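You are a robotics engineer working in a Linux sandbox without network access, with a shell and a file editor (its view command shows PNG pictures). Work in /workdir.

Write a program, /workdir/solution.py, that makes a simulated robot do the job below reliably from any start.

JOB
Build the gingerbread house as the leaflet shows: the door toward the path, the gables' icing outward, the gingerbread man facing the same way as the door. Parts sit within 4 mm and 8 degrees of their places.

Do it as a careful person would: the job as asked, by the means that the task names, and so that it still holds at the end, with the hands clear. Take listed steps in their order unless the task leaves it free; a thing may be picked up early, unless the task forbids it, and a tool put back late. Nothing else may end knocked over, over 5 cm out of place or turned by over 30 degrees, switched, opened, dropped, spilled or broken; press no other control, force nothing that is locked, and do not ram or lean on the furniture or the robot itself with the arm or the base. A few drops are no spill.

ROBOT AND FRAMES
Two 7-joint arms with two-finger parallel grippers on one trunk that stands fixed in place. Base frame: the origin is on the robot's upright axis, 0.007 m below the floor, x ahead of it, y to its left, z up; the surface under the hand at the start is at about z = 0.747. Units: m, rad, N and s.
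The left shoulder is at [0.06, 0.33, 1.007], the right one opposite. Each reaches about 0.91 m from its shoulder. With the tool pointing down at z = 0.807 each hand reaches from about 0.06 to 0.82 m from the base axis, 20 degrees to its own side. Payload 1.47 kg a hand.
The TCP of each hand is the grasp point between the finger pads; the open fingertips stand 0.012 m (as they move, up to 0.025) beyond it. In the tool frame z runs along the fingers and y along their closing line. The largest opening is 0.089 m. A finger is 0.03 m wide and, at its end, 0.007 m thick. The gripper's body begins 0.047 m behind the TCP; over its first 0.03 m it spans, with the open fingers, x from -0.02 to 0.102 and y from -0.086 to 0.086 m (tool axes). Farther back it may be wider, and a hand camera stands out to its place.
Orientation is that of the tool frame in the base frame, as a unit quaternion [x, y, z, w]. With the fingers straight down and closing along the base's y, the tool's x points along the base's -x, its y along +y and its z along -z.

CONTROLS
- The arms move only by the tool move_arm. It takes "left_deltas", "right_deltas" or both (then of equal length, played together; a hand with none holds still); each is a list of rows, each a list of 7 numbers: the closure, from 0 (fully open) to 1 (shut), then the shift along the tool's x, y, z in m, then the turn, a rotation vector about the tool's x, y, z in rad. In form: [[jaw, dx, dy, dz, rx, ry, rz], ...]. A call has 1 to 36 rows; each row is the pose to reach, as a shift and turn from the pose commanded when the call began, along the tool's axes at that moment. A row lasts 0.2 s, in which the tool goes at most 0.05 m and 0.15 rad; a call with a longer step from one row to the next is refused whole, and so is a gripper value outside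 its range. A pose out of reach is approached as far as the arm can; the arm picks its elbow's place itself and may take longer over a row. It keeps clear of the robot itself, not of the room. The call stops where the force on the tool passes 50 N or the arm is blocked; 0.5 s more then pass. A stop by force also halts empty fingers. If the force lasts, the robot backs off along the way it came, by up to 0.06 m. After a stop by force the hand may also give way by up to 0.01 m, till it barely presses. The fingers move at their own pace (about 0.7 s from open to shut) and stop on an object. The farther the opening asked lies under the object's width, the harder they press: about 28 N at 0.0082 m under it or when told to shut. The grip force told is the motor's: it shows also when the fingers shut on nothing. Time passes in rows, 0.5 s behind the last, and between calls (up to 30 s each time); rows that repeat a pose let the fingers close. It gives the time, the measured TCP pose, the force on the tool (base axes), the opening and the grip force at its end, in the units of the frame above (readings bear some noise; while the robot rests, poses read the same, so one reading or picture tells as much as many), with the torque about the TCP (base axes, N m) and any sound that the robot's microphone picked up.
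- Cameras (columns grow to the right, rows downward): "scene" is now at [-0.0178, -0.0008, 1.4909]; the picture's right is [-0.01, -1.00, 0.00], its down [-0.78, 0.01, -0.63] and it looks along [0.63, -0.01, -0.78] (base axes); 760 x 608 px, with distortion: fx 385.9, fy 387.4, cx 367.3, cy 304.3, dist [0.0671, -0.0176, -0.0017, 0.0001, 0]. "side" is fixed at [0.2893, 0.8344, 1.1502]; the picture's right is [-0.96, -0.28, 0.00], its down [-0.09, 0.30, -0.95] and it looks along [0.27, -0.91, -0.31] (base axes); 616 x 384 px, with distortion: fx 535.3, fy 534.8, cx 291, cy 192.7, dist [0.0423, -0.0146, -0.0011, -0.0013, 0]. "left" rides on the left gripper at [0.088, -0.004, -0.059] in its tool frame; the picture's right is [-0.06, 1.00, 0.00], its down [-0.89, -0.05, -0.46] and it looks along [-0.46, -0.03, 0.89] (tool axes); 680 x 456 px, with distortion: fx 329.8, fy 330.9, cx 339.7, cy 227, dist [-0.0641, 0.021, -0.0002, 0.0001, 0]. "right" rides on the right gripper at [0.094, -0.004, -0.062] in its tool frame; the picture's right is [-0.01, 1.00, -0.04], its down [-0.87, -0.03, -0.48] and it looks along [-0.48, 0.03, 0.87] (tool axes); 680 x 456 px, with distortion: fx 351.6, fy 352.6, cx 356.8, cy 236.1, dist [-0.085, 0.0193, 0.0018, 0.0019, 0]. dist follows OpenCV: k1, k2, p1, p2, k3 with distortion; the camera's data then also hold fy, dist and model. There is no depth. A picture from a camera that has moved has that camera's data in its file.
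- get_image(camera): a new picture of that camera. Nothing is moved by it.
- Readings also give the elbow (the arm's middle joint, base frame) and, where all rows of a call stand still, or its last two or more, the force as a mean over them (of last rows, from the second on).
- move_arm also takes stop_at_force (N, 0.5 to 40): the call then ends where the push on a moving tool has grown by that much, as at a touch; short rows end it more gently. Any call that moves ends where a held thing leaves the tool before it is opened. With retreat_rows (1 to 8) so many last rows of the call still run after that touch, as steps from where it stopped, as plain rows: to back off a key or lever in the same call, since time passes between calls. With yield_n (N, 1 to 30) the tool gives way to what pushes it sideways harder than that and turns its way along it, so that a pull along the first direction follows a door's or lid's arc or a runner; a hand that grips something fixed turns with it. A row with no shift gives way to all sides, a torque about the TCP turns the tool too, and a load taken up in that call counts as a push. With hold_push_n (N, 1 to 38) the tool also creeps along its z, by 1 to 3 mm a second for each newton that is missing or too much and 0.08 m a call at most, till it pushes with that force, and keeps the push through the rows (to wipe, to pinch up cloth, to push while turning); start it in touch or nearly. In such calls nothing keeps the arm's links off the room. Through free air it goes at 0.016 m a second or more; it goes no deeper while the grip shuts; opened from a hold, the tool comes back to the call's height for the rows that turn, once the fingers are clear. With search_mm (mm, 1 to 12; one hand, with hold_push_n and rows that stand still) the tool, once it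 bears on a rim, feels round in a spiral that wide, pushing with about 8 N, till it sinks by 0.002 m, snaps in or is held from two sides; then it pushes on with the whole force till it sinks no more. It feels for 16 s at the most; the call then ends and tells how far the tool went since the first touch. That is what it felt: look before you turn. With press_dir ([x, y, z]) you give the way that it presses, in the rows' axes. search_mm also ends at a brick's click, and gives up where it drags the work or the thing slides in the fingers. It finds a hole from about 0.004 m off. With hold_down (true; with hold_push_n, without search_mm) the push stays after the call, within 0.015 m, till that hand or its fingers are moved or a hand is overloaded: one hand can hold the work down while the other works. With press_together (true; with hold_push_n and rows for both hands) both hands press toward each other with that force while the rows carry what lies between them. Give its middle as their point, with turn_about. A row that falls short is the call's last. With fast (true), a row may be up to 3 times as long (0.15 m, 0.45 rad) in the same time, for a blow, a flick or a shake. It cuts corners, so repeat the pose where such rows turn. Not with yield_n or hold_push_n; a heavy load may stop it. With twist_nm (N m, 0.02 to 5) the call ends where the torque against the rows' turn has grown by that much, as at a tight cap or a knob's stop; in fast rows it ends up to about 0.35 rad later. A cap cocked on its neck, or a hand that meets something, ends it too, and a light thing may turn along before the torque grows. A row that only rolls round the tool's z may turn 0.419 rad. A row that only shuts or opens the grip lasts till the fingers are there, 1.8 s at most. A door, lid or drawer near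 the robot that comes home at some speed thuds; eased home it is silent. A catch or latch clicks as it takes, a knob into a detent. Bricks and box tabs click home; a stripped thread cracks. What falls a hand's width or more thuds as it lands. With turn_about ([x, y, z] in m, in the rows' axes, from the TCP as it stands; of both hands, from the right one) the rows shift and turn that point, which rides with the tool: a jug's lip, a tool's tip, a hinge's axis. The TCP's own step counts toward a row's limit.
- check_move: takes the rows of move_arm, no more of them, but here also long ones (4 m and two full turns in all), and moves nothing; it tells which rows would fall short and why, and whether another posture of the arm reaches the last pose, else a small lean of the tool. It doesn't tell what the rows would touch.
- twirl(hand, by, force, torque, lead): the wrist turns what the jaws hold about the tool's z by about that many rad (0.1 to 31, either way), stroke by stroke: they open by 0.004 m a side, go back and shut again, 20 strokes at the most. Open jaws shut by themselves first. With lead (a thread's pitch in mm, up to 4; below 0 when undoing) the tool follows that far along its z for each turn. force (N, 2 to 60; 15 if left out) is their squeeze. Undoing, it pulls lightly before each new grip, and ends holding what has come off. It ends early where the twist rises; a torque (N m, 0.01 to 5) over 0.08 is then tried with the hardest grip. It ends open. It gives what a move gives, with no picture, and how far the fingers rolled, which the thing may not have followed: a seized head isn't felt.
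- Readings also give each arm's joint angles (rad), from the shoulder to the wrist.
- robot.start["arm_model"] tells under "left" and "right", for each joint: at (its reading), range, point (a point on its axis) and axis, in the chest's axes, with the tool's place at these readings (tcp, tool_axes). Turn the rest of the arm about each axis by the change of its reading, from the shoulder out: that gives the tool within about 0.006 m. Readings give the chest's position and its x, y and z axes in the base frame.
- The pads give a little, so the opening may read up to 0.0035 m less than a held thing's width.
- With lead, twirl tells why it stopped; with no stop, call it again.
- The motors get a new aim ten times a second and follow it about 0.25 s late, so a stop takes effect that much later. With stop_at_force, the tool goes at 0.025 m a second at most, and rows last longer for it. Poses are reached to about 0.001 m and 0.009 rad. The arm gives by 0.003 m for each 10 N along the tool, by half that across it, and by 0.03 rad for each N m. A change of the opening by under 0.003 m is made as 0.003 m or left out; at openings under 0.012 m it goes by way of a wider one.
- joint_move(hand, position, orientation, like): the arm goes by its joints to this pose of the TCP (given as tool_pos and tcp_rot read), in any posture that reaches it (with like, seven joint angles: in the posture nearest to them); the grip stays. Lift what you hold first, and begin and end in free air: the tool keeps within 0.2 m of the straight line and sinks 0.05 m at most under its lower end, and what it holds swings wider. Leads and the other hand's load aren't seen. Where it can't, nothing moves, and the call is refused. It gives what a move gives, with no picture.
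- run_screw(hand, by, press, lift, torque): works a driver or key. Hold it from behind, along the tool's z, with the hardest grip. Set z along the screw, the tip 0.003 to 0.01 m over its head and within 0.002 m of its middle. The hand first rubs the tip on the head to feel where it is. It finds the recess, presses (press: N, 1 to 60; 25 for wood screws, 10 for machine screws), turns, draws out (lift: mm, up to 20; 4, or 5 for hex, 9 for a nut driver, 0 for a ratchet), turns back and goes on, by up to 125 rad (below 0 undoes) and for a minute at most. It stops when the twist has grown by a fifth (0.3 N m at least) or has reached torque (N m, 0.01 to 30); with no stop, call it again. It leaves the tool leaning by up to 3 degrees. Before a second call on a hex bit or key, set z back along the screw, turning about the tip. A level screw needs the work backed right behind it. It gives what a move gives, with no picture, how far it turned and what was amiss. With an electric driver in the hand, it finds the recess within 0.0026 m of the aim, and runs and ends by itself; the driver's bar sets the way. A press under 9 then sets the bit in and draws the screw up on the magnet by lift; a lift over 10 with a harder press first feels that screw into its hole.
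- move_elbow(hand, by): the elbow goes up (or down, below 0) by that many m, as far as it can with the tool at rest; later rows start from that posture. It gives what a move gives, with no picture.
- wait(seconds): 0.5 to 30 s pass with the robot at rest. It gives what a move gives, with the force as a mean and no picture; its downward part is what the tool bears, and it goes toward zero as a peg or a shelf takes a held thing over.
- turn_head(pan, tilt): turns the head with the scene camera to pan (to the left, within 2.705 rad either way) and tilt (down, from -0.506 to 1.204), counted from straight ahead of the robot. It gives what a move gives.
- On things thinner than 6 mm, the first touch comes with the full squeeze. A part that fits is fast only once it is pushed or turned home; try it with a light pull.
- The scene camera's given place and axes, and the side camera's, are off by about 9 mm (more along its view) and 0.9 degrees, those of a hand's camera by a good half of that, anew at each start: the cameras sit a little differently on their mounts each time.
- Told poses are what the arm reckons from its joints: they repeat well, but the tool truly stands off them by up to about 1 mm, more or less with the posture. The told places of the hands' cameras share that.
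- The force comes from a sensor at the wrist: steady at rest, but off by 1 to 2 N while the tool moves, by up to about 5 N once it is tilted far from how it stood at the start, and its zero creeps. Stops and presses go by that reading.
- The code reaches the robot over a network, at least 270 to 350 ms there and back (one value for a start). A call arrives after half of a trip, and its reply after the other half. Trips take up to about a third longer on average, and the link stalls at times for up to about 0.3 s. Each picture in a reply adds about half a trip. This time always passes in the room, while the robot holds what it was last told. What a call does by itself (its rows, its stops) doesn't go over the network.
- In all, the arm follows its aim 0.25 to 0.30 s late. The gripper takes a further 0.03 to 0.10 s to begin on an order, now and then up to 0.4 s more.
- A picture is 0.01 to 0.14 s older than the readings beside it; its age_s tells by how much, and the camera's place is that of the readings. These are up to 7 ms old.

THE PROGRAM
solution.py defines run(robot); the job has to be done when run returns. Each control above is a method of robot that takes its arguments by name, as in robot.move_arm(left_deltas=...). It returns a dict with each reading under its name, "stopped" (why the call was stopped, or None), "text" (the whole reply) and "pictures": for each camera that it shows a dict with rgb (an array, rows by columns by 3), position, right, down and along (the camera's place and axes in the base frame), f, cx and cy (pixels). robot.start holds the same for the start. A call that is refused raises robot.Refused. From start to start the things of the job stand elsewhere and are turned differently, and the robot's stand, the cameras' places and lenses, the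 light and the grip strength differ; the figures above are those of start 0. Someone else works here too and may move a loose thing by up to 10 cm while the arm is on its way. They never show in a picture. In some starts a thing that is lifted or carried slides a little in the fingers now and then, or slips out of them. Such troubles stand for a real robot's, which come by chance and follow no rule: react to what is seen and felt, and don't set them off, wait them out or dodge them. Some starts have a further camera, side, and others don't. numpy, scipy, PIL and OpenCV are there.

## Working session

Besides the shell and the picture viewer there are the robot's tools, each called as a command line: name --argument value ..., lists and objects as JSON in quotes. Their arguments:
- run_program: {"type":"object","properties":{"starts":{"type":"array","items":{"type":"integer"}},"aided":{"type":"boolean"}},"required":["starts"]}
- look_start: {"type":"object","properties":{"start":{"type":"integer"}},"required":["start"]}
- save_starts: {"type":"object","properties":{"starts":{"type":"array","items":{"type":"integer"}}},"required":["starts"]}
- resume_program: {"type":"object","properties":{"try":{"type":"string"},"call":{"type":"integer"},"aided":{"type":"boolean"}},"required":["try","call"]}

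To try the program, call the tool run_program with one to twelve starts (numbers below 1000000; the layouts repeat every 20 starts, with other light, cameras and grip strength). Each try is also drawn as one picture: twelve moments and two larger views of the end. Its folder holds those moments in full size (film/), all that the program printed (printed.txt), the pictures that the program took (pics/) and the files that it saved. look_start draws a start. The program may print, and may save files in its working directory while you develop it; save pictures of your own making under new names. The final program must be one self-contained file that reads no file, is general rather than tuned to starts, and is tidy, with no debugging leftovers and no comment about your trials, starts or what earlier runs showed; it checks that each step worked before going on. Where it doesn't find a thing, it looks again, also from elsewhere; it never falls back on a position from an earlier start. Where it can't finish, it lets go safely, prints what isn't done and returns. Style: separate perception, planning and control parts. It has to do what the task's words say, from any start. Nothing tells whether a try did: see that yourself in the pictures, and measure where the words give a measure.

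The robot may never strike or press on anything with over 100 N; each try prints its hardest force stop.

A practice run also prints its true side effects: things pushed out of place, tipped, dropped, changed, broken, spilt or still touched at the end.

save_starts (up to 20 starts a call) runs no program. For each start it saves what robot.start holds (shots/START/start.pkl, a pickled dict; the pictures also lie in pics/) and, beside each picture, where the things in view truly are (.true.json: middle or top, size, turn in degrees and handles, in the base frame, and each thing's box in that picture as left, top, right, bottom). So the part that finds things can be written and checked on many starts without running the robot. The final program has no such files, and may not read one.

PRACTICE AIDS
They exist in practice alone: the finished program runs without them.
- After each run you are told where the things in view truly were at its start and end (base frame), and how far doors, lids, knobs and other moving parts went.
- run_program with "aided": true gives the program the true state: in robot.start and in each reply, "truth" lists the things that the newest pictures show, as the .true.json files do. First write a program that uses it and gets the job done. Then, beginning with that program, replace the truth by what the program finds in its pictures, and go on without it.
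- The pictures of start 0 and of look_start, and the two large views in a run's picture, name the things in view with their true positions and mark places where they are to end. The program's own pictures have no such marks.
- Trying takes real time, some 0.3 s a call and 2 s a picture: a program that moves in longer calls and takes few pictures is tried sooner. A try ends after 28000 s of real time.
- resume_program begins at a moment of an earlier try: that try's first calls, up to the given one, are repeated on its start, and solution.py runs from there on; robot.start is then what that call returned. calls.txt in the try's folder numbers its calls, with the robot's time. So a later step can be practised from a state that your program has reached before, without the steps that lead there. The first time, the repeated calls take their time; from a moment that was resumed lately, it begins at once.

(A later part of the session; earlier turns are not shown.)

```bash
cd /workdir && cat src/30_paths.py src/35_grips.py
```

```text
# ======================================================================================
# Planning
# ======================================================================================

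SHOULDERS = {"left": np.array([0.06, 0.33, 1.007]), "right": np.array([0.06, -0.33, 1.007])}
UPPER_ARM, FOREARM, WRIST_OFFSET, TOOL_LENGTH = 0.2977, 0.3512, 0.076, 0.2468
HAND_DOWN = turn("y", 180)
HOVER = 0.055  # how far the tool stands back from a grip, before and after it
LIFT = 0.017  # enough to leave a rack, groove or cup
REGRIP, IMPOSSIBLE = 5.0, 1e3  # costs


def wrist_frame(side, positions, axes):
    """The two directions that the tool's roll is counted from, and the wrist as seen from the shoulder."""
    flange = positions - TOOL_LENGTH * axes - SHOULDERS[side]
    out = unit(flange - dot(flange, axes)[..., None] * axes)
    return out, np.cross(axes, out), flange - WRIST_OFFSET * out


def roll_of(side, poses):
    out, across, _ = wrist_frame(side, poses[..., :3, 3], poses[..., :3, 2])
    return np.arctan2(dot(poses[..., :3, 0], across), dot(poses[..., :3, 0], out))


def strain(side, poses):
    """How awkward tool poses are for an arm; IMPOSSIBLE or more where it cannot take them."""
    axes = poses[..., :3, 2]
    wrist = wrist_frame(side, poses[..., :3, 3], axes)[2]
    reach, roll = length(wrist), np.abs(roll_of(side, poses))
    corner = np.arccos(np.clip((FOREARM ** 2 + reach ** 2 - UPPER_ARM ** 2) / (2 * FOREARM * reach), -1, 1))
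    pitch = corner + 0.22 - np.arcsin(wrist[..., 2] / reach)
    forearm = unit(wrist * (1, 1, 0)) * np.cos(pitch)[..., None] - UP * np.sin(pitch)[..., None]
    bend = np.arccos(np.clip(dot(forearm, axes), -1, 1))
    raised = dot(axes, unit(wrist * (1, 1, 0))) * np.sin(pitch) + axes[..., 2] * np.cos(pitch)
    across = -np.sign(SHOULDERS[side][1]) * (poses[..., 1, 3] - 0.15 * axes[..., 1])
    cost = (40 * np.maximum(0, reach - 0.59) + 30 * np.maximum(0, 0.25 - reach) + 3 * np.maximum(0, roll - 2.3)
            + 6 * np.maximum(0, 0.45 - bend) + 3 * np.maximum(0, bend - 1.9) + 2 * (1 + axes[..., 2])
            + 4 * np.maximum(0, across - 0.05) + 6 * np.maximum(0, raised + 0.1))
    return cost + IMPOSSIBLE * ((reach > 0.638) | (reach < 0.17) | (roll > 2.85) | (axes[..., 2] > 0.15))


@cache
def gripper_points(opening, spacing=0.02):
    points = []
    for low, high in gripper_boxes(opening):
        counts = np.ceil((high - low) / spacing).astype(int) + 1
        cells = np.array(list(itertools.product(*map(range, counts))))
        outer = ((cells == 0) | (cells == counts - 1)).any(1)
        points.append(low + cells[outer] / (counts - 1) * (high - low))
    return np.concatenate(points)


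def thinned(points, spacing):
    """About one of the points for each cell, the outermost where there is a choice."""
    points = points[np.argsort(-length(points - points.mean(0)))]
    return points[np.unique(np.floor(points / spacing), axis=0, return_index=True)[1]]


class Relief:
    """The heights of all that stands on the table, widened by a margin."""
    CELL, CORNER, SIZE = 0.004, np.array([-0.1, -1.0]), (330, 500)

    def __init__(self, scene, margin):
        heights = np.full(self.SIZE, scene.table + scene.unseen, np.float32)
        points = np.concatenate([scene.points(), *(part.points for part in scene.lost)])
        np.maximum.at(heights, self.cells(points), points[:, 2])
        size = 2 * int(round(margin / self.CELL)) + 1
        self.heights = cv2.dilate(heights, cv2.getStructuringElement(cv2.MORPH_ELLIPSE, (size, size)))

    def cells(self, points):
        index = np.clip(((points[..., :2] - self.CORNER) / self.CELL).astype(int), 0, np.array(self.SIZE) - 1)
        return index[..., 0], index[..., 1]

    def clearance(self, poses, points):
        """How far the points, carried by each of the poses, stay above it."""
        placed = points @ np.swapaxes(poses[..., :3, :3], -1, -2) + poses[..., None, :3, 3]
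        return (placed[..., 2] - self.heights[self.cells(placed)]).min(-1)


class Headroom(Relief):
    """The relief, widened enough to keep the wrist and the forearm off it."""

    def __init__(self, scene):
        super().__init__(scene, 0.09)

    def under(self, side, poses):
        wrist = wrist_frame(side, poses[..., :3, 3], poses[..., :3, 2])[2]
        points = SHOULDERS[side] + np.array([wrist - 0.045 * UP, wrist - 0.12 * unit(wrist * (1, 1, 0)) + 0.02 * UP])
        return (points[..., 2] - self.heights[self.cells(points)]).min(0)

    def strain(self, side, tools):
        """The arm's strain at grips and where the tool stands back from them."""
        poses = np.array([tools, tools @ shift(z=-HOVER)])
        return (strain(side, poses) + IMPOSSIBLE * (self.under(side, poses) < 0)).max(0)


def blended(side, start, end, positions, progress):
    """Tool poses at the positions, turning from start to end in a way that the wrist can follow."""
    axes = unit(start[:3, 2] + progress[:, None] * (end[:3, 2] - start[:3, 2]))
    rolls = roll_of(side, start) + progress * (roll_of(side, end) - roll_of(side, start))
    out, across, _ = wrist_frame(side, positions, axes)
    sideways = out * np.cos(rolls)[:, None] + across * np.sin(rolls)[:, None]
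    poses = np.tile(IDENTITY, (len(positions), 1, 1))
    poses[:, :3] = np.stack([sideways, np.cross(axes, sideways), axes, positions], -1)
    return poses


def in_steps(poses, step, turning=7.0):
    """The path through the poses, cut into rows of at most that length and turn."""
    poses = np.array(poses)
    sizes = [max(length(b[:3, 3] - a[:3, 3]) / step, angle_between(a, b) / turning) + 1e-6
             for a, b in zip(poses, poses[1:])]
    along = np.r_[0, np.cumsum(sizes)]
    bends = dot(*(unit(np.diff(poses[:, :3, 3], axis=0))[part] for part in (slice(1, None), slice(-1))))
    corners = [0, *along[1:-1][(bends < 0.85) & (np.minimum(sizes[1:], sizes[:-1]) > 0.01)], along[-1]]
    rows = []
    for first, last in zip(corners, corners[1:]):
        for mark in np.linspace(first, last, int(np.ceil(last - first)) + 1)[1:]:
            k = min(np.searchsorted(along, mark), len(sizes))
            a, b, share = poses[k - 1], poses[k], (mark - along[k - 1]) / sizes[k - 1]
            swing = Rotation.from_matrix(a[:3, :3].T @ b[:3, :3]).as_rotvec()
            rows.append(pose(a[:3, :3] @ Rotation.from_rotvec(share * swing).as_matrix(),
                             a[:3, 3] + share * (b[:3, 3] - a[:3, 3])))
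    return rows


def way_out(scene, tool, opening, load=None):
    """The nearest tool pose at this height from which the hand and its load can rise without meeting an overhang."""
    def room(aside):
        way = np.r_[beads(0 * UP, aside, 0.005), beads(aside, aside + 0.1 * UP, 0.005)]
        return things.query(points + way[:, None], distance_upper_bound=0.005)[0].min(initial=0.005)

    points = gripper_points(opening, 0.005)
    points = carried(tool, points if load is None else np.r_[points, thinned(load, 0.005)])
    points, things = points[points[:, 2] < scene.table + 0.16], KDTree(scene.points())
    least = things.query(points)[0].min(initial=0.005) - 0.001
    asides = (distance * heading(angle) for distance in (0.008, 0.016, 0.03, 0.05) for angle in range(0, 360, 20))
    return pose(position=next((aside for aside in (0 * UP, *asides) if room(aside) > least), 0 * UP)) @ tool


def routes(side, scene, start, end, opening, load=None):
    """Paths between two tool poses, the best first; load is the held part's points in the tool frame.

    The hand follows the relief. A part is brittle, so it goes round things rather than over them,
    away from the table's edge, and with room under it in case it slides down in the fingers.
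    """
    bodies = [(gripper_points(opening), Relief(scene, 0.012), 0.02 if load is None else 0.012)]
    if load is not None:
        bodies.append((thinned(load, 0.008), Relief(scene, 0.009), 0.033))
    a, b, headroom = start[:3, 3], end[:3, 3], Headroom(scene)
    share = np.linspace(0, 1, 61)
    ways = [((a + b) / 2, (0, 1))]
    if length(a - b) > 0.05:
        spread = np.arange(-0.2, 0.21, 0.05) if load is not None else (-0.2, -0.1, 0, 0.1)
        turns = ((0, 1), (0.45, 1), (0, 0.55), (0.35, 0.65)) if angle_between(start, end) > 25 else ((0, 1),)
        ways += [((a + b) / 2 + (x, y, 0), span) for x in spread for y in spread for span in turns]
    found = []
    for via, (first, last) in ways:
        positions = np.stack([np.interp(share, (0, 0.5, 1), column) for column in zip(a, via, b)], 1)
        poses = blended(side, start, end, positions, np.clip((share - first) / (last - first), 0, 1))
        lack = np.max([margin - relief.clearance(poses, points) for points, relief, margin in bodies]
                      + [-headroom.under(side, poses)], 0)
        heights = positions[:, 2] + (np.maximum(lack, 0) if load is None else lack)
        heights[[0, -1]] = np.maximum(heights[[0, -1]], (a[2], b[2]))
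        swing = length(np.diff(poses[:, :3, 0], axis=0))
        steps = length(np.diff(positions[:, :2], axis=0)) + 0.07 * swing
        along = np.r_[0, np.cumsum(steps)]
        poses[:, 2, 3] = (heights[None] - 1.2 * np.abs(along[:, None] - along[None])).max(1)
        poses = np.concatenate([start[None], poses, end[None]])
        steps = length(np.diff(poses[:, :3, 3], axis=0)) + np.r_[0, 0.07 * swing, 0]
        fall = 0.0
        if load is not None:
            fall = (poses[1:, 2, :3] @ bodies[1][0].T).min(1) + poses[1:, 2, 3] - scene.table
            fall += 2 * np.maximum(0, 0.02 - scene.inset(poses[1:, :3, 3]))
        awkward = strain(side, poses[1:-1])
        cost = (steps * (1 + fall / 0.02)).sum() + 0.2 * awkward.max() + (awkward >= IMPOSSIBLE).sum()
        found.append((cost, poses))
        if load is None and len(found) == 1 and awkward.max() < 2.5 and lack.max() < 0.06:
            yield found.pop()[1]
    yield from (poses for _, poses in sorted(found, key=lambda route: route[0]))


def viewpoints(side, scene, now, mount, opening, target, slant, azimuth, distance, roll=None):
    """Tool poses, the best first, that show the target from about that side, clear of the fingers."""
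    def direction(tilt, around):
        return heading(around) * np.sin(np.radians(tilt)) + UP * np.cos(np.radians(tilt))

    wanted = direction(slant, azimuth)
    sides = [wanted] + [direction(tilt, around) for tilt in (8, 20, 32, 44) for around in range(0, 360, 20)]
    cameras = []
    for away in sides:
        right = unit(np.cross((1, 0, 0), away))
        camera = pose(np.array([right, np.cross(-away, right), -away]).T, target + distance * away)
        cameras += [camera @ turn("z", spin) @ turn("x", -6) for spin in range(0, 360, 20)]
    cameras = np.array(cameras)
    poses = cameras @ inverse(mount)
    astray = np.arccos(np.clip(unit(cameras[:, :3, 3] - target) @ wanted, -1, 1))
    twist = np.abs(roll_of(side, poses) - (roll_of(side, now) if roll is None else roll))
    costs = 6 * astray + (0.25 if roll is None else 2) * twist + strain(side, poses)
    relief, points = Relief(scene, 0.02), gripper_points(opening)
    for k in np.argsort(costs):
        if costs[k] < IMPOSSIBLE and relief.clearance(poses[k], points) > 0.025:
            yield poses[k]


def parking(side):
    outward = np.sign(SHOULDERS[side][1])
    return shift(0.30, 0.50 * outward, 1.07) @ turn("z", 110 * outward) @ HAND_DOWN



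@dataclass(eq=False)
class Grip:
    """The tool's pose in the part's frame, the width between the pads, and the opening that frees it."""
    tool: np.ndarray
    width: float
    opening: float
    penalty: float


@dataclass(eq=False)
class Move:
    """A part is taken at its origin and comes down along the entry. With a grip of no width it is dragged."""
    part: Thing
    side: str
    grip: Grip
    origin: np.ndarray
    entry: list
    final: bool
    cost: float

    @property
    def tools(self):
        return [where @ self.grip.tool for where in (self.origin, self.entry[-1])]

    def resembles(self, other):
        return self.side == other.side and all(angle_between(a, b) < 20 and length((a - b)[:3, 3]) < 0.1
                                               for a, b in zip(self.tools, other.tools))

    def repeats(self, earlier):
        """Whether it is like two of the earlier moves, or like one that began at the very same spot."""
        alike = list(filter(self.resembles, earlier))
        return len(alike) > 1 or any(length((self.tools[0] - other.tools[0])[:3, 3]) < 0.02 for other in alike)


def gaps(points, tool, opening):
    """How far the fingers, and the gripper's body, stay from the points."""
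    boxes = gripper_boxes(opening)
    local = carried(inverse(tool), points)
    local = local[((local > boxes.min((0, 1)) - 0.012) & (local < boxes.max((0, 1)) + 0.012)).all(1)]
    outside = np.maximum(np.maximum(boxes[:, :1] - local, local - boxes[:, 1:]), 0)
    distances = np.sqrt(dot(outside, outside).min(1, initial=1.0))
    return distances[:-3].min(), distances[-3:].min()


def floor_gaps(tool, opening, level):
    """How far the fingers, and the gripper's body, stay above the level."""
    heights = (gripper_boxes(opening) * tool[2, :3]).min(1).sum(1) + tool[2, 3] - level
    return heights[:-3].min(), heights[-3:].min()


def crowding(finger, body):
    if finger < 0.001 or body < 0.004:
        return IMPOSSIBLE
    return 1.5 * ramp(finger, 0.004, 0.001) + 2 * ramp(body, 0.012, 0.004)


def crowding_along(tools, grip, points, table):
    """The cost of the tightest of the tool poses; at the last one the fingers also open and draw back."""
    states = [(tools[-1], grip.opening), (tools[-1] @ shift(z=-HOVER), grip.opening),
              *((tool, grip.width) for tool in tools)]
    cost = max(crowding(*floor_gaps(tool, opening, table)) for tool, opening in states)
    for tool, opening in states:
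        cost = cost if cost >= IMPOSSIBLE else max(cost, crowding(*gaps(points, tool, opening)))
    return cost


@cache
def grips(shape):
    found, cell = [], 0.001
    for pinch in shape.pinches:
        patch = np.insert(filling(pinch.outline, cell), 1, 0, axis=1)
        opening = pinch.width + 2 * pinch.play
        for angle, offset in itertools.product(pinch.angles, pinch.offsets):
            frame = pose(position=patch.mean(0)) @ turn("y", angle) @ shift(x=offset)
            local = carried(inverse(frame), patch)
            local = local[np.abs(local[:, 0]) < 0.015]
            local = local[np.argsort(local[:, 2])]
            for rank, area in enumerate(pinch.areas):
                covered = local[:round(area / cell ** 2)]
                if len(covered) < round(area / cell ** 2) or np.ptp(carried(frame, covered)[:, 0]) < 0.0029:
                    continue
                tool = pinch.frame @ frame @ shift(z=covered[-1, 2] + cell / 2 - fingertip(pinch.width))
                penalty = pinch.penalty + 0.5 * rank + 25 * abs(covered[:, 0].mean() + offset) + 5 * abs(offset)
                found += [Grip(way, pinch.width, opening, penalty) for way in (tool, tool @ turn("z", 180))
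                          if min(gaps(shape.skin, way, opening)) > 0.002
                          and min(gaps(shape.skin, way, pinch.width + 0.003)) > 0.0004]
    return found


def holding_costs(scene, part, way):
    """For each arm: the cost of each grip along a way that ends where the part rests, turned in each same way."""
    options, headroom = grips(part.shape), Headroom(scene)
    tools = np.array(way)[:, None, None] @ np.array(part.shape.same)[:, None] @ np.array([g.tool for g in options])
    awkward = {side: np.maximum(strain(side, tools).max(0), headroom.strain(side, tools[-1])) for side in SHOULDERS}
    points, middle = scene.points(without=[part]), carried(way[-1], part.shape.middle)
    distances = length(points - middle)
    points = np.concatenate([points[distances < 0.09], thinned(points[distances < 0.38], 0.008)])
    crowded = np.full(tools.shape[1:3], IMPOSSIBLE)
    for same, k in np.argwhere(np.minimum(*awkward.values()) < IMPOSSIBLE):
        crowded[same, k] = crowding_along(tools[:, same, k], options[k], points, scene.table)
    return {side: awkward[side] + crowded for side in SHOULDERS}


def free_spots(scene, near, count=14):
    """Free level places among the fixtures, well off the house."""
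    grid = np.array([(x, y, 0) for x in np.arange(0.25, 0.8, 0.015) for y in np.arange(-0.6, 0.6, 0.015)])
    grid = grid[scene.inset(grid) > 0.03]
    grid = grid[(np.abs(carried(inverse(scene.fixture(BASE).pose), grid)[:, :2]) > (0.17, 0.13)).any(1)]
    grid[:, 2] = scene.ground(grid)
    rooms = np.zeros(len(grid))
    for margin in (0.03, 0.04, 0.05, 0.065, 0.08):
        relief = Relief(scene, margin)
        level = scene.ground(grid[:, None] + np.insert(arc(margin - 0.01), 2, 0, axis=1)).min(1) > grid[:, 2] - 0.002
        rooms[level & (relief.heights[relief.cells(grid)] < grid[:, 2] + 0.002)] = margin
    spots = []
    for k in np.argsort(0.1 * length(grid - near) - rooms):
        if rooms[k] and len(spots) < count and all(length(grid[k] - spot) > 0.06 for spot in spots):
            spots.append(grid[k])
    return spots


def resting_costs(scene, part):
    """Poses in which the part can be set down for a while, and for each arm the cost of each grip in each."""
    shape, options = part.shape, grips(part.shape)
    rest = replace(scene, parts=[other for other in scene.parts if other is not part])
    spots, yaws = free_spots(rest, part.middle), [turn("z", yaw) for yaw in range(0, 360, 20)]
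    around, under, headroom = Relief(rest, 0.02), Relief(rest, 0.004), Headroom(rest)
    places, costs = [], {side: [] for side in SHOULDERS}
    for down in shape.stands:
        tipped = resting(shape, down)
        skin = carried(tipped, shape.skin)
        poses = np.array([pose(position=spot) @ yaw for spot in spots for yaw in yaws]).reshape(-1, 4, 4)
        feet = skin[skin[:, 2] < 0.001] @ poses[:, :3, :3].transpose(0, 2, 1) + poses[:, None, :3, 3]
        poses = poses[(around.clearance(poses, thinned(skin, 0.008)) > -0.002)
                      & (np.abs(scene.ground(feet) - feet[..., 2]).max(1) < 0.002)] @ tipped
        poses = poses[[apart(part, Thing(shape, place)) > 0.03 for place in poses]]
        risks = 60 * max(0, skin[:, 2].max() - 0.075) + 3 * length(poses[:, :3, 3] - part.middle)
        crowded = np.full((len(poses), len(options)), IMPOSSIBLE)
        for k, grip in enumerate(options):
            cost = crowding(*floor_gaps(tipped @ grip.tool, grip.width, 0.0))
            if cost < IMPOSSIBLE:
                clear = under.clearance(poses @ grip.tool, gripper_points(grip.opening)) > 0.0005
                crowded[clear, k] = cost
        free = np.nonzero(crowded < IMPOSSIBLE)
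        tools = poses[free[0]] @ np.array([grip.tool for grip in options])[free[1]]
        for side in SHOULDERS:
            costs[side].append(crowded + risks[:, None])
            costs[side][-1][free] += headroom.strain(side, tools)
        places.append(poses)
    return np.concatenate(places), {side: np.concatenate(costs[side]) for side in SHOULDERS}


def lowered(place):
    return [shift(z=LIFT) @ place, place]


def entry_to(shape, base, place):
    """The way in to a place on the base. A wall has little room between the gables: it comes from the side, turned."""
    way, outward = lowered(place), np.sign(place[0, 3])
    if shape is SIDE_WALL:
        way = [shift(x=0.055 * outward) @ way[0] @ turn("z", 25), way[0] @ turn("z", 25), *way]
    if shape in (MAN, TREE):
        way = [shift(0.014 * outward, -0.022) @ way[0], *way]
    return [base.pose @ step for step in way]


def adapted(shape, place, base, house):
    """Gables go to the outer side of their grooves, a wall midway between them, and a roof panel over their lips."""
    if shape is ROOF_PANEL:
        return place @ shift(x=-0.0022)
    if shape in GABLES:
        return place @ shift(y=-0.0005)
    if shape is SIDE_WALL:
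        middle = np.mean([carried(inverse(base.pose), part.middle)[1] for part in house[:len(GABLES)]])
        return shift(y=middle - RIDGE_Y) @ place
    return place


def trial_path(side, start, tools):
    """A plain path through the tool poses, to ask the arm about."""
    share, path = np.linspace(0, 1, 9), [start]
    for tool in tools:
        above = shift(z=0.04) @ tool @ shift(z=-HOVER)
        path += [*blended(side, path[-1], above, np.linspace(path[-1][:3, 3], above[:3, 3], 9), share), tool, above]
    return path[1:]


def in_the_way(scene, part, entry, settled):
    """The parts, other than the settled ones, that this one would meet when lifted or along the entry."""
    ways = [lowered(part.pose), entry] if entry else [lowered(part.pose)]
    points = np.concatenate([carried(step, part.shape.skin) for way in ways for step in in_steps(way[::-1], 0.003)])
    return [other for other in scene.parts
            if other is not part and other not in settled and other.holds(points, 0.002).sum() > 3]


def moves(scene, part, entry):
    """Moves that bring the part nearer to the end of the entry, or without one to a free place; the best first."""
    shape, options = part.shape, grips(part.shape)
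    if shape is STICK:  # of all its rolls, the level one suits the fingers best
        part.pose = part.pose @ turn("z", bearing(part.pose[2]))
    penalties = np.array([grip.penalty for grip in options])
    taking = holding_costs(scene, part, lowered(part.pose))

    def move(side, k, way, final, cost):
        return Move(part, side, options[k], part.pose @ shape.same[taking[side][:, k].argmin()], way, final, cost)

    found, onward = [], {}
    for side, giving in holding_costs(scene, part, entry).items() if entry else ():
        onward[side] = giving.min(0)
        totals = taking[side].min(0) + penalties + onward[side]
        found += [move(side, k, [step @ shape.same[giving[:, k].argmin()] for step in entry], True, totals[k])
                  for k in np.flatnonzero(totals < IMPOSSIBLE)]
    found.sort(key=cost_of)
    while found and found[0].cost < REGRIP + 1:
        yield found.pop(0)

    places, costs = resting_costs(scene, part)
    worth = REGRIP * (places[:, 2, 2] < 0.9)
    for _ in range(4 * bool(entry and len(places))):
        worth = REGRIP + np.min([(costs[side] + penalties + onward[side]).min(1) for side in SHOULDERS], 0)
        onward = {side: np.minimum(onward[side], (costs[side] + worth[:, None]).min(0)) for side in SHOULDERS}
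    for side in SHOULDERS if len(places) else ():
        totals = taking[side].min(0) + penalties + costs[side] + worth[:, None]
        found += [move(side, k, lowered(places[place]), False, totals[place, k])
                  for place, k in enumerate(totals.argmin(1)) if totals[place, k] < IMPOSSIBLE]
    yield from sorted(found, key=cost_of)


def presses(scene, part):
    """Grips that set the shut fingertips on top of the part, near its middle."""
    points, around = part.points, thinned(scene.points(without=[part]), 0.006)
    for spot in [part.middle, *(0.55 * part.middle + 0.45 * thinned(points, 0.04))]:
        top = points[length((points - spot)[:, :2]) < 0.012, 2].max()
        for yaw, tilt in itertools.product(range(0, 360, 30), (0, -18, 18, -36, 36)):
            tool = pose(position=spot) @ turn("z", yaw) @ turn("y", 180 + tilt) @ shift(z=-fingertip(0))
            tool = shift(z=-floor_gaps(tool, 0, top)[0]) @ tool
            grip = Grip(inverse(part.pose) @ tool, 0, 0, 80 * length((spot - part.middle)[:2]))
            if crowding_along([tool], grip, around, scene.table) < IMPOSSIBLE:
                yield grip


def drags(scene, part):
    """Moves that slide the part to where it can be gripped, the shortest first; last, those that may not help."""
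    def snags(way):
        return sum(other.holds(skin + way, 0.002).sum() for other in scene.things(without=[part]))

    skin, around = thinned(part.points, 0.004) + 0.001 * UP, thinned(scene.points(without=[part]), 0.006)
    options, headroom, stuck = list(presses(scene, part)), Headroom(scene), min(snags(0), 5) + 5
    directions = [heading(bearing(scene.fixture(BASE).pose[:, 0]) + angle) for angle in range(0, 360, 15)]
    doubtful = []
    for before, distance in itertools.pairwise((0, 0.02, 0.035, 0.055, 0.08, 0.12, 0.16) if options else ()):
        directions = [direction for direction in directions
                      if scene.inset([part.middle + distance * direction]) > min(scene.inset([part.middle]), 0) - 0.02
                      and all(snags(way) < stuck for way in beads(before * direction, distance * direction, 0.004))]
        found = []
        for direction in directions:
            way = [part.pose, pose(position=distance * direction) @ part.pose]
            onward = min(100, *(costs.min() for costs in holding_costs(scene, part, lowered(way[1])).values()))
            tools = np.array(way)[:, None] @ np.array([grip.tool for grip in options])
            for side in SHOULDERS:
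                costs = onward + headroom.strain(side, tools).max(0) + [grip.penalty for grip in options]
                free = (k for k in np.argsort(costs) if costs[k] < IMPOSSIBLE
                        and crowding_along(tools[:, k], options[k], around, scene.table) < IMPOSSIBLE)
                found += [Move(part, side, options[k], way[0], way, False, costs[k]) for k in itertools.islice(free, 1)]
        found.sort(key=cost_of)
        doubtful[:0] = [move for move in found if move.cost >= 100]
        yield from (move for move in found if move.cost < 100)
    yield from doubtful


def cost_of(move):
    return move.cost


def next_moves(scene, step):
    """Moves toward filling the step's place, the best first. What is in the way is set aside before."""
    (shape, place), base, house = STEPS[step], scene.fixture(BASE), scene.house()
    entry = entry_to(shape, base, adapted(shape, place, base, house))
    parts = [part for part in scene.parts if part.shape is shape and part not in house]
    for _ in scene.parts:
        hindrances = [in_the_way(scene, part, entry, house[:step]) for part in parts]
        if not all(hindrances):
            parts = [part for part, others in zip(parts, hindrances) if not others]
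            break
        parts, entry = min(hindrances, key=len), None
    yield from heapq.merge(*(moves(scene, part, entry) for part in parts), key=cost_of)
    for part in parts:
        yield from drags(scene, part)


def ways_to_set_down(scene, part, side, grip):
    """Entries to free places for a part that is held by the grip, the best first."""
    places, costs = resting_costs(scene, part)
    costs = costs[side][:, grips(part.shape).index(grip)] + REGRIP * (places[:, 2, 2] < 0.9)
    return [lowered(places[k]) for k in np.argsort(costs) if costs[k] < IMPOSSIBLE]
```

```bash
cd /workdir && cat src/40_control.py src/50_survey.py
```

```text
# ======================================================================================
# Control
# ======================================================================================

SQUEEZE = 0.0055  # an opening so far under a part's width holds it without breaking it
MOST_ROWS = 36
PARKED_JOINTS = (-0.6, -0.5, 0.0, 2.2, 0.0, 1.4, -1.8)


class Trouble(Exception):
    """A step did not go as planned."""


class Arm:
    """One arm. Rows count from the commanded pose, which is tracked as aim; pose is the measured one."""

    def __init__(self, robot, side):
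        self.robot, self.side = robot, side
        self.read(robot.start)
        self.aim = self.pose
        self.opening = FULL_OPENING
        self.holding = 0.0  # the width of what it holds

    def read(self, reply):
        rotation = Rotation.from_quat(reply[f"{self.side}_tcp_rot"]).as_matrix()
        self.pose = pose(rotation, reply[f"{self.side}_tool_pos"])
        self.width = reply[f"{self.side}_width"]
        self.squeeze = reply[f"{self.side}_gripper_force"]
        self.twist = abs(reply[f"{self.side}_joint angles"][2])

    def deltas(self, poses):
        jaw = np.clip(1 - self.opening / FULL_OPENING, 0, 1)
        steps = inverse(self.aim) @ np.array(poses)
        turns = Rotation.from_matrix(steps[:, :3, :3]).as_rotvec()
        for before, this in zip(turns, turns[1:]):  # count on past half a turn
            this[:] = min(this, this - 2 * np.pi * unit(this), key=lambda option: length(option - before))
        return {f"{self.side}_deltas": np.c_[np.full(len(steps), jaw), steps[:, :3, 3], turns].tolist()}

    def can_follow(self, poses):
        rows = in_steps([self.aim, *poses], 0.05)
        rows = [rows[k] for k in np.unique(np.linspace(0, len(rows) - 1, MOST_ROWS).round().astype(int))]
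        try:
            return "fall short" not in self.robot.check_move(**self.deltas(rows))["text"]
        except self.robot.Refused:
            return False

    def follow(self, poses, step=0.04, touch=None):
        """Moves through the poses and settles. With touch (N) it stops at such a push, and tells whether it did."""
        rows = in_steps([self.aim, *poses], step)
        rows += rows[-1:] * 2
        while rows:
            call = list(itertools.takewhile(lambda row: angle_between(row, self.aim) < 170, rows[:MOST_ROWS]))
            if self.send(call, stop_at_force=touch) if touch else self.send(call):
                return True
            rows = rows[len(call):]
        return False

    def stroke(self, way):
        """Moves slowly by the way while the fingertips bear down lightly."""
        count = int(np.ceil(length(way) / 0.028))
        for _ in range(count):
            rows = [self.aim] * 6 + in_steps([self.aim, pose(position=way / count) @ self.aim], 0.001)
            self.send(rows, hold_push_n=4, press_dir=(-self.aim[2, :3]).tolist())
            self.aim = self.pose

    def send(self, rows, **options):
        try:
            reply = self.robot.move_arm(**self.deltas(rows), **options)
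        except self.robot.Refused as refusal:
            raise Trouble(f"a move was refused: {refusal}") from None
        self.read(reply)
        stopped, travel = reply["stopped"] or "", (rows[-1] - self.aim)[:3, 3]
        touched, error = "as much as was asked" in stopped, difference(self.pose, rows[-1], rows[-1][:3, 3])
        arrived = not stopped and "out of reach" not in reply["text"] and length(error[:3]) < 0.008
        if arrived:  # the joints stick a little, so one reading moves the aim only part of the way
            gains = np.repeat([min(0.3 + 5 * length(travel), 0.8), 0.2], 3)
            self.aim = about(rows[-1][:3, 3], screw(gains * error)) @ rows[-1]
        elif touched and angle_between(self.aim, rows[-1]) < 2:
            self.aim = pose(position=unit(travel) * dot((self.pose - self.aim)[:3, 3], unit(travel))) @ self.aim
        else:
            self.aim = self.pose
        if self.holding and ("left the tool" in stopped or self.squeeze < 2.5):
            self.holding = 0.0
            raise Trouble("the part slipped out of the fingers")
        if self.holding and abs(self.width - self.holding) > 0.002:
            self.holding = self.width
            raise Trouble("the part turned in the fingers")
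        if not (arrived or touched):
            raise Trouble(f"the {self.side} arm was held up")
        return touched

    def work_upward(self, height):
        """Rises bit by bit, as far as joints at their ends allow each time."""
        for _ in range(20):
            if self.aim[2, 3] < height - 0.02:
                with suppress(Trouble):
                    self.follow([shift(z=0.04) @ self.aim])

    def untwist(self):
        """Goes to its parking place by the joints, which undoes the twist that the upper arm gathers over time."""
        target = parking(self.side)
        try:
            self.read(self.robot.joint_move(hand=self.side, position=target[:3, 3].tolist(), like=list(PARKED_JOINTS),
                                            orientation=Rotation.from_matrix(target[:3, :3]).as_quat().tolist()))
        except self.robot.Refused as refusal:
            raise Trouble(f"a move was refused: {refusal}") from None
        self.aim = self.pose
        if not self.parked:
            raise Trouble(f"the {self.side} arm was held up")

    @property
    def parked(self):
        return length((self.pose - parking(self.side))[:3, 3]) < 0.02

    def unwind(self):
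        """Turns the wrist away from the end of its range."""
        model = self.robot.start["arm_model"][self.side]
        wound = model["at"][6] * np.sign(np.dot(model["axis"][6], model["tool_axes"][2]))
        self.follow([self.aim @ turn("z", np.degrees(np.clip(wound, -1.8, 1.8) - wound))])

    def open(self, opening):
        self.holding = 0.0
        if abs(opening - self.opening) > 0.001:
            self.opening = opening
            self.send([self.aim] * 2)

    def close_on(self, width):
        """Grips, and tells whether something of that width is between the pads."""
        self.open(width - SQUEEZE)
        if self.squeeze > 4 and abs(self.width - width) < 0.004:
            self.holding = self.width
        return bool(self.holding)


class Arms:
    """Both arms: one works while the other is parked."""

    def __init__(self, robot, scene):
        self.scene = scene
        self.both = {side: Arm(robot, side) for side in SHOULDERS}

    def take_turn(self, side):
        arm = self.both[side]
        self.park(self.other(side))
        if arm.twist > 1.2 and not arm.holding:
            self.park(arm)
        return arm

    def other(self, side):
        return next(arm for arm in self.both.values() if arm.side != side)

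    def park(self, arm):
        try:
            if not arm.parked:
                arm.follow(self.path(arm, parking(arm.side)))
        except Trouble:
            arm.work_upward(parking(arm.side)[2, 3])
        if arm.twist > 0.35 or not arm.parked:
            arm.untwist()

    def can_make(self, move):
        """Whether the arm can make the move from where it is, or else from its parking place, where it then goes."""
        arm = self.take_turn(move.side)
        while not arm.can_follow(trial_path(arm.side, arm.aim, move.tools)):
            if arm.parked:
                return False
            self.park(arm)
        return True

    def path(self, arm, target, load=None):
        ends = [way_out(self.scene, tool, arm.opening, load) for tool in (arm.aim, target)]
        for route in itertools.islice(routes(arm.side, self.scene, *ends, arm.opening, load), 4):
            if arm.can_follow([*route, target]):
                return [*route, target]
        raise Trouble(f"the {arm.side} arm found no way")

    def go(self, arm, target):
        """Takes an empty hand to the target, if need be by way of its parking place."""
        try:
            arm.follow(self.path(arm, target))
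        except Trouble:
            self.park(arm)
            arm.follow(self.path(arm, target))

    def carry(self, arm, target, load):
        """Travels gently with a load (points in the tool frame), and tells whether that touched something."""
        return arm.follow(self.path(self.take_turn(arm.side), target, load), 0.012, touch=3.5)


# ======================================================================================
# The job
# ======================================================================================

WORK_AREA = rectangle(0.5, 0.7, 0.65)
# Viewpoints round the base, as the wrist's roll, the slant, the side and the distance.
CALIBRATION_VIEWS = ((2.2, 35, -20, 0.30), (1.1, 12, -90, 0.26), (0, 12, 180, 0.32), (0, 35, 0, 0.30),
                     (-1.1, 38, 70, 0.27), (-2.2, 8, 0, 0.30))
# Viewpoints over a stretch of table, as the place along it, the slant and the side.
SCAN_VIEWS = ((-0.09, 30, -90), (-0.06, 10, 0), (-0.09, 35, 70), (0, 28, 180), (0.08, 35, -90), (0.06, 5, 0),
              (0.08, 35, 90), (0, 30, 0))
ROUND_VIEWS = ((0, 52, 0), (0, 12, 45), (0, 52, 90), (0, 30, 135), (0, 52, 180), (0, 12, 225), (0, 52, 270),
               (0, 30, 315))


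class Surveyor:
    """Takes pictures and keeps the scene up to date."""

    def __init__(self, robot, scene, arms):
        self.robot, self.scene, self.arms = robot, scene, arms
        self.cameras = {name: Camera() for name in ("scene", *SHOULDERS)}
        self.mounts = {side: inverse(arm.pose) @ camera_pose(robot.start["pictures"][side])
                       for side, arm in arms.both.items()}

    def picture(self, arm):
        picture = self.robot.get_image(camera=arm.side)["pictures"][arm.side]
        arm.pose = camera_pose(picture) @ inverse(self.mounts[arm.side])
        return View(picture, self.cameras[arm.side], Thing(gripper(round(arm.width, 3), False), arm.pose))

    def head_picture(self, pan, tilt):
        self.robot.turn_head(pan=pan, tilt=tilt)
        return View(self.robot.get_image(camera="scene")["pictures"]["scene"], self.cameras["scene"])

    def face(self, arm, target, slant, azimuth, distance, roll=None):
        """Points a hand's camera at the target from about that side, and tells whether it could."""
        options = viewpoints(arm.side, self.scene, arm.aim, self.mounts[arm.side], arm.opening, target, slant,
                             azimuth, distance, roll)
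        for tool in itertools.islice(options, 6):
            with suppress(Trouble):
                self.arms.go(arm, tool)
                return True
        return False

    def look(self, arm, *viewpoint):
        """A list with the view from there, or an empty one."""
        return [self.picture(arm)] if self.face(arm, *viewpoint) else []

    def find_fixtures(self):
        """Finds the base, the boards and the leaflet, and corrects the hands' cameras on the base."""
        scene = self.scene
        for pan, tilt in ((0, 0.9), (0.35, 0.8), (-0.35, 0.8), (0, 1.1), (0, 0.65)):
            view, scene.fixtures = self.head_picture(pan, tilt), []
            for shape in (BASE, RACK_BOARD, ROOF_BOARD, LEAFLET):
                scene.fixtures += filter(None, [find_fixture(shape, [view], WORK_AREA, scene.table, scene.fixtures)])
            if scene.fixture(BASE) and self.calibrate():
                return
        raise Trouble("the house base was not found")

    def calibrate(self):
        base, views = self.scene.fixture(BASE), []
        for side, outward in (("right", -1), ("left", 1)):
            arm, home = self.arms.take_turn(side), bearing(SHOULDERS[side] - base.middle)
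            for roll, slant, azimuth, distance in CALIBRATION_VIEWS:
                views += self.look(arm, base.middle, slant, home + outward * azimuth, distance, -outward * roll)
        found = calibrated(base, views)
        if found:
            offset, self.scene.table = (found.middle - base.middle)[:2], found.pose[2, 3] - SLAB
            for thing in self.scene.fixtures:
                thing.pose = shift(*offset, self.scene.table - thing.points[:, 2].min()) @ thing.pose
            base.pose = found.pose
        return bool(found)

    def scan(self, frame, tour):
        """Views of a stretch of table along the frame's y, and its corners. Parts that are gone are struck off."""
        scene, centre = self.scene, frame[:3, 3]
        arm = self.arms.take_turn(min(SHOULDERS, key=lambda side: length(SHOULDERS[side] - centre)))
        views = [view for place, slant, azimuth in tour for view in self.look(
            arm, carried(frame, (0, place, 0.03)), slant, bearing(frame[:3, 0]) + azimuth, 0.27)]
        shown = [thing for thing in scene.things() if length(thing.middle - centre) < 0.2]
        if scene.fixture(BASE) not in shown:  # the house is only measured together with its base
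            shown = set(shown) - set(scene.house())
        for fixture in scene.fixtures:
            if fixture in shown and fixture.shape is not LEAFLET:
                self.relocate(fixture, views)
        for part in sorted(scene.parts, key=lambda part: -part.middle[2]):
            if part in shown and self.confirm(part, views) is False:
                scene.parts.remove(part)
                scene.lost.append(part)
        corners = rectangle(0.18, 0.23 if tour is SCAN_VIEWS else 0.18)
        return views, corners @ frame[:2, :2].T + centre[:2]

    def search(self, near=None):
        """Finds the missing parts: first near the given point, then on the boards, then all over the table."""
        def around(point):
            height = scene.table + 0.6 * max(0, point[2] - scene.table - 0.03)
            return [(pose(scene.fixture(BASE).pose[:3, :3], (*point[:2], height)), ROUND_VIEWS)]

        scene = self.scene
        rounds = [[(board.pose, SCAN_VIEWS) for board in map(scene.fixture, (ROOF_BOARD, RACK_BOARD)) if board]]
        rounds += [[(shift(x, y, scene.table), SCAN_VIEWS)] for y in (0, 0.33, -0.33) for x in (0.62, 0.35)]
        if near is not None:
            rounds.sort(key=lambda frames: min((length((frame[:3, 3] - near)[:2]) for frame, _ in frames), default=0))
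            rounds.insert(0, around(near))
        rounds += [[(frame @ turn("z", 25), tour) for frame, tour in frames] for frames in rounds[:3]]
        scene.unseen = 0.11
        while rounds and len(scene.lost) < 2 * len(STEPS):
            count = len(scene.lost)
            find_parts(scene, [self.scan(*frame) for frame in rounds.pop(0)])
            if not scene.missing():
                scene.lost, scene.unseen = [], 0.0
                return
            rounds[:0] = [around(part.middle) for part in scene.lost[count:] if part.shape in scene.missing()][:1]
        raise Trouble("not found: " + ", ".join(shape.name for shape in scene.missing()))

    def find_afresh(self, shape):
        """Forgets the loose parts of that shape and searches for them."""
        house = self.scene.house()
        for part in [part for part in self.scene.parts if part.shape is shape and part not in house]:
            self.scene.parts = [other for other in self.scene.parts if other is not part]
            self.search(part.middle)

    def call_witness(self, arm, part):
        """Brings the other hand to where it sees a held part's side."""
        other = self.arms.other(arm.side)
        home, normal = bearing(SHOULDERS[other.side] - part.middle), bearing(arm.pose[:3, 1])
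        off = (home - normal + 90) % 180 - 90
        self.scene.visitors = [Thing(gripper(round(arm.width, 3), True), arm.pose), part]
        self.face(other, part.middle, 58, home - off + np.clip(off, -45, 45), 0.3)
        self.scene.visitors = []

    def confirm(self, part, views):
        """Whether the part is about where it was thought to be, which corrects that; None if too little shows."""
        others = self.scene.things(without=[part])
        share = visible_share(part, views, others)
        if share < HIDDEN or part in self.scene.enclosed():
            return None
        found = refitted(part, views, others)
        rigour = min(1, share / GLIMPSED) if len(views) > 1 else 1 / (1 + part.false_alarms)
        confirmed = bool(found.score > rigour * DOUBTFUL)
        if confirmed:
            part.pose = found.pose
        return confirmed

    def seems_moved(self, part, views):
        before = copy(part)
        moved = self.confirm(part, views) is False or apart(part, before) > 0.0025
        part.pose = before.pose
        return moved

    def confirm_base(self, views, others=()):
        """Whether the base is about where it was thought to be, which corrects that."""
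        scene = self.scene
        base = scene.fixture(BASE)
        found = fitted(base, views, [*scene.things(without=[base]), *others], STANDING, (8, 5, 3, 2))
        if found.score > DOUBTFUL:
            scene.move(base, found.pose)
        return found.score > DOUBTFUL

    def relocate(self, fixture, views):
        found = refitted_fixture(fixture, views, self.scene.things(without=[fixture]), self.scene.table)
        if found.score > DOUBTFUL:
            self.scene.move(fixture, found.pose)
```

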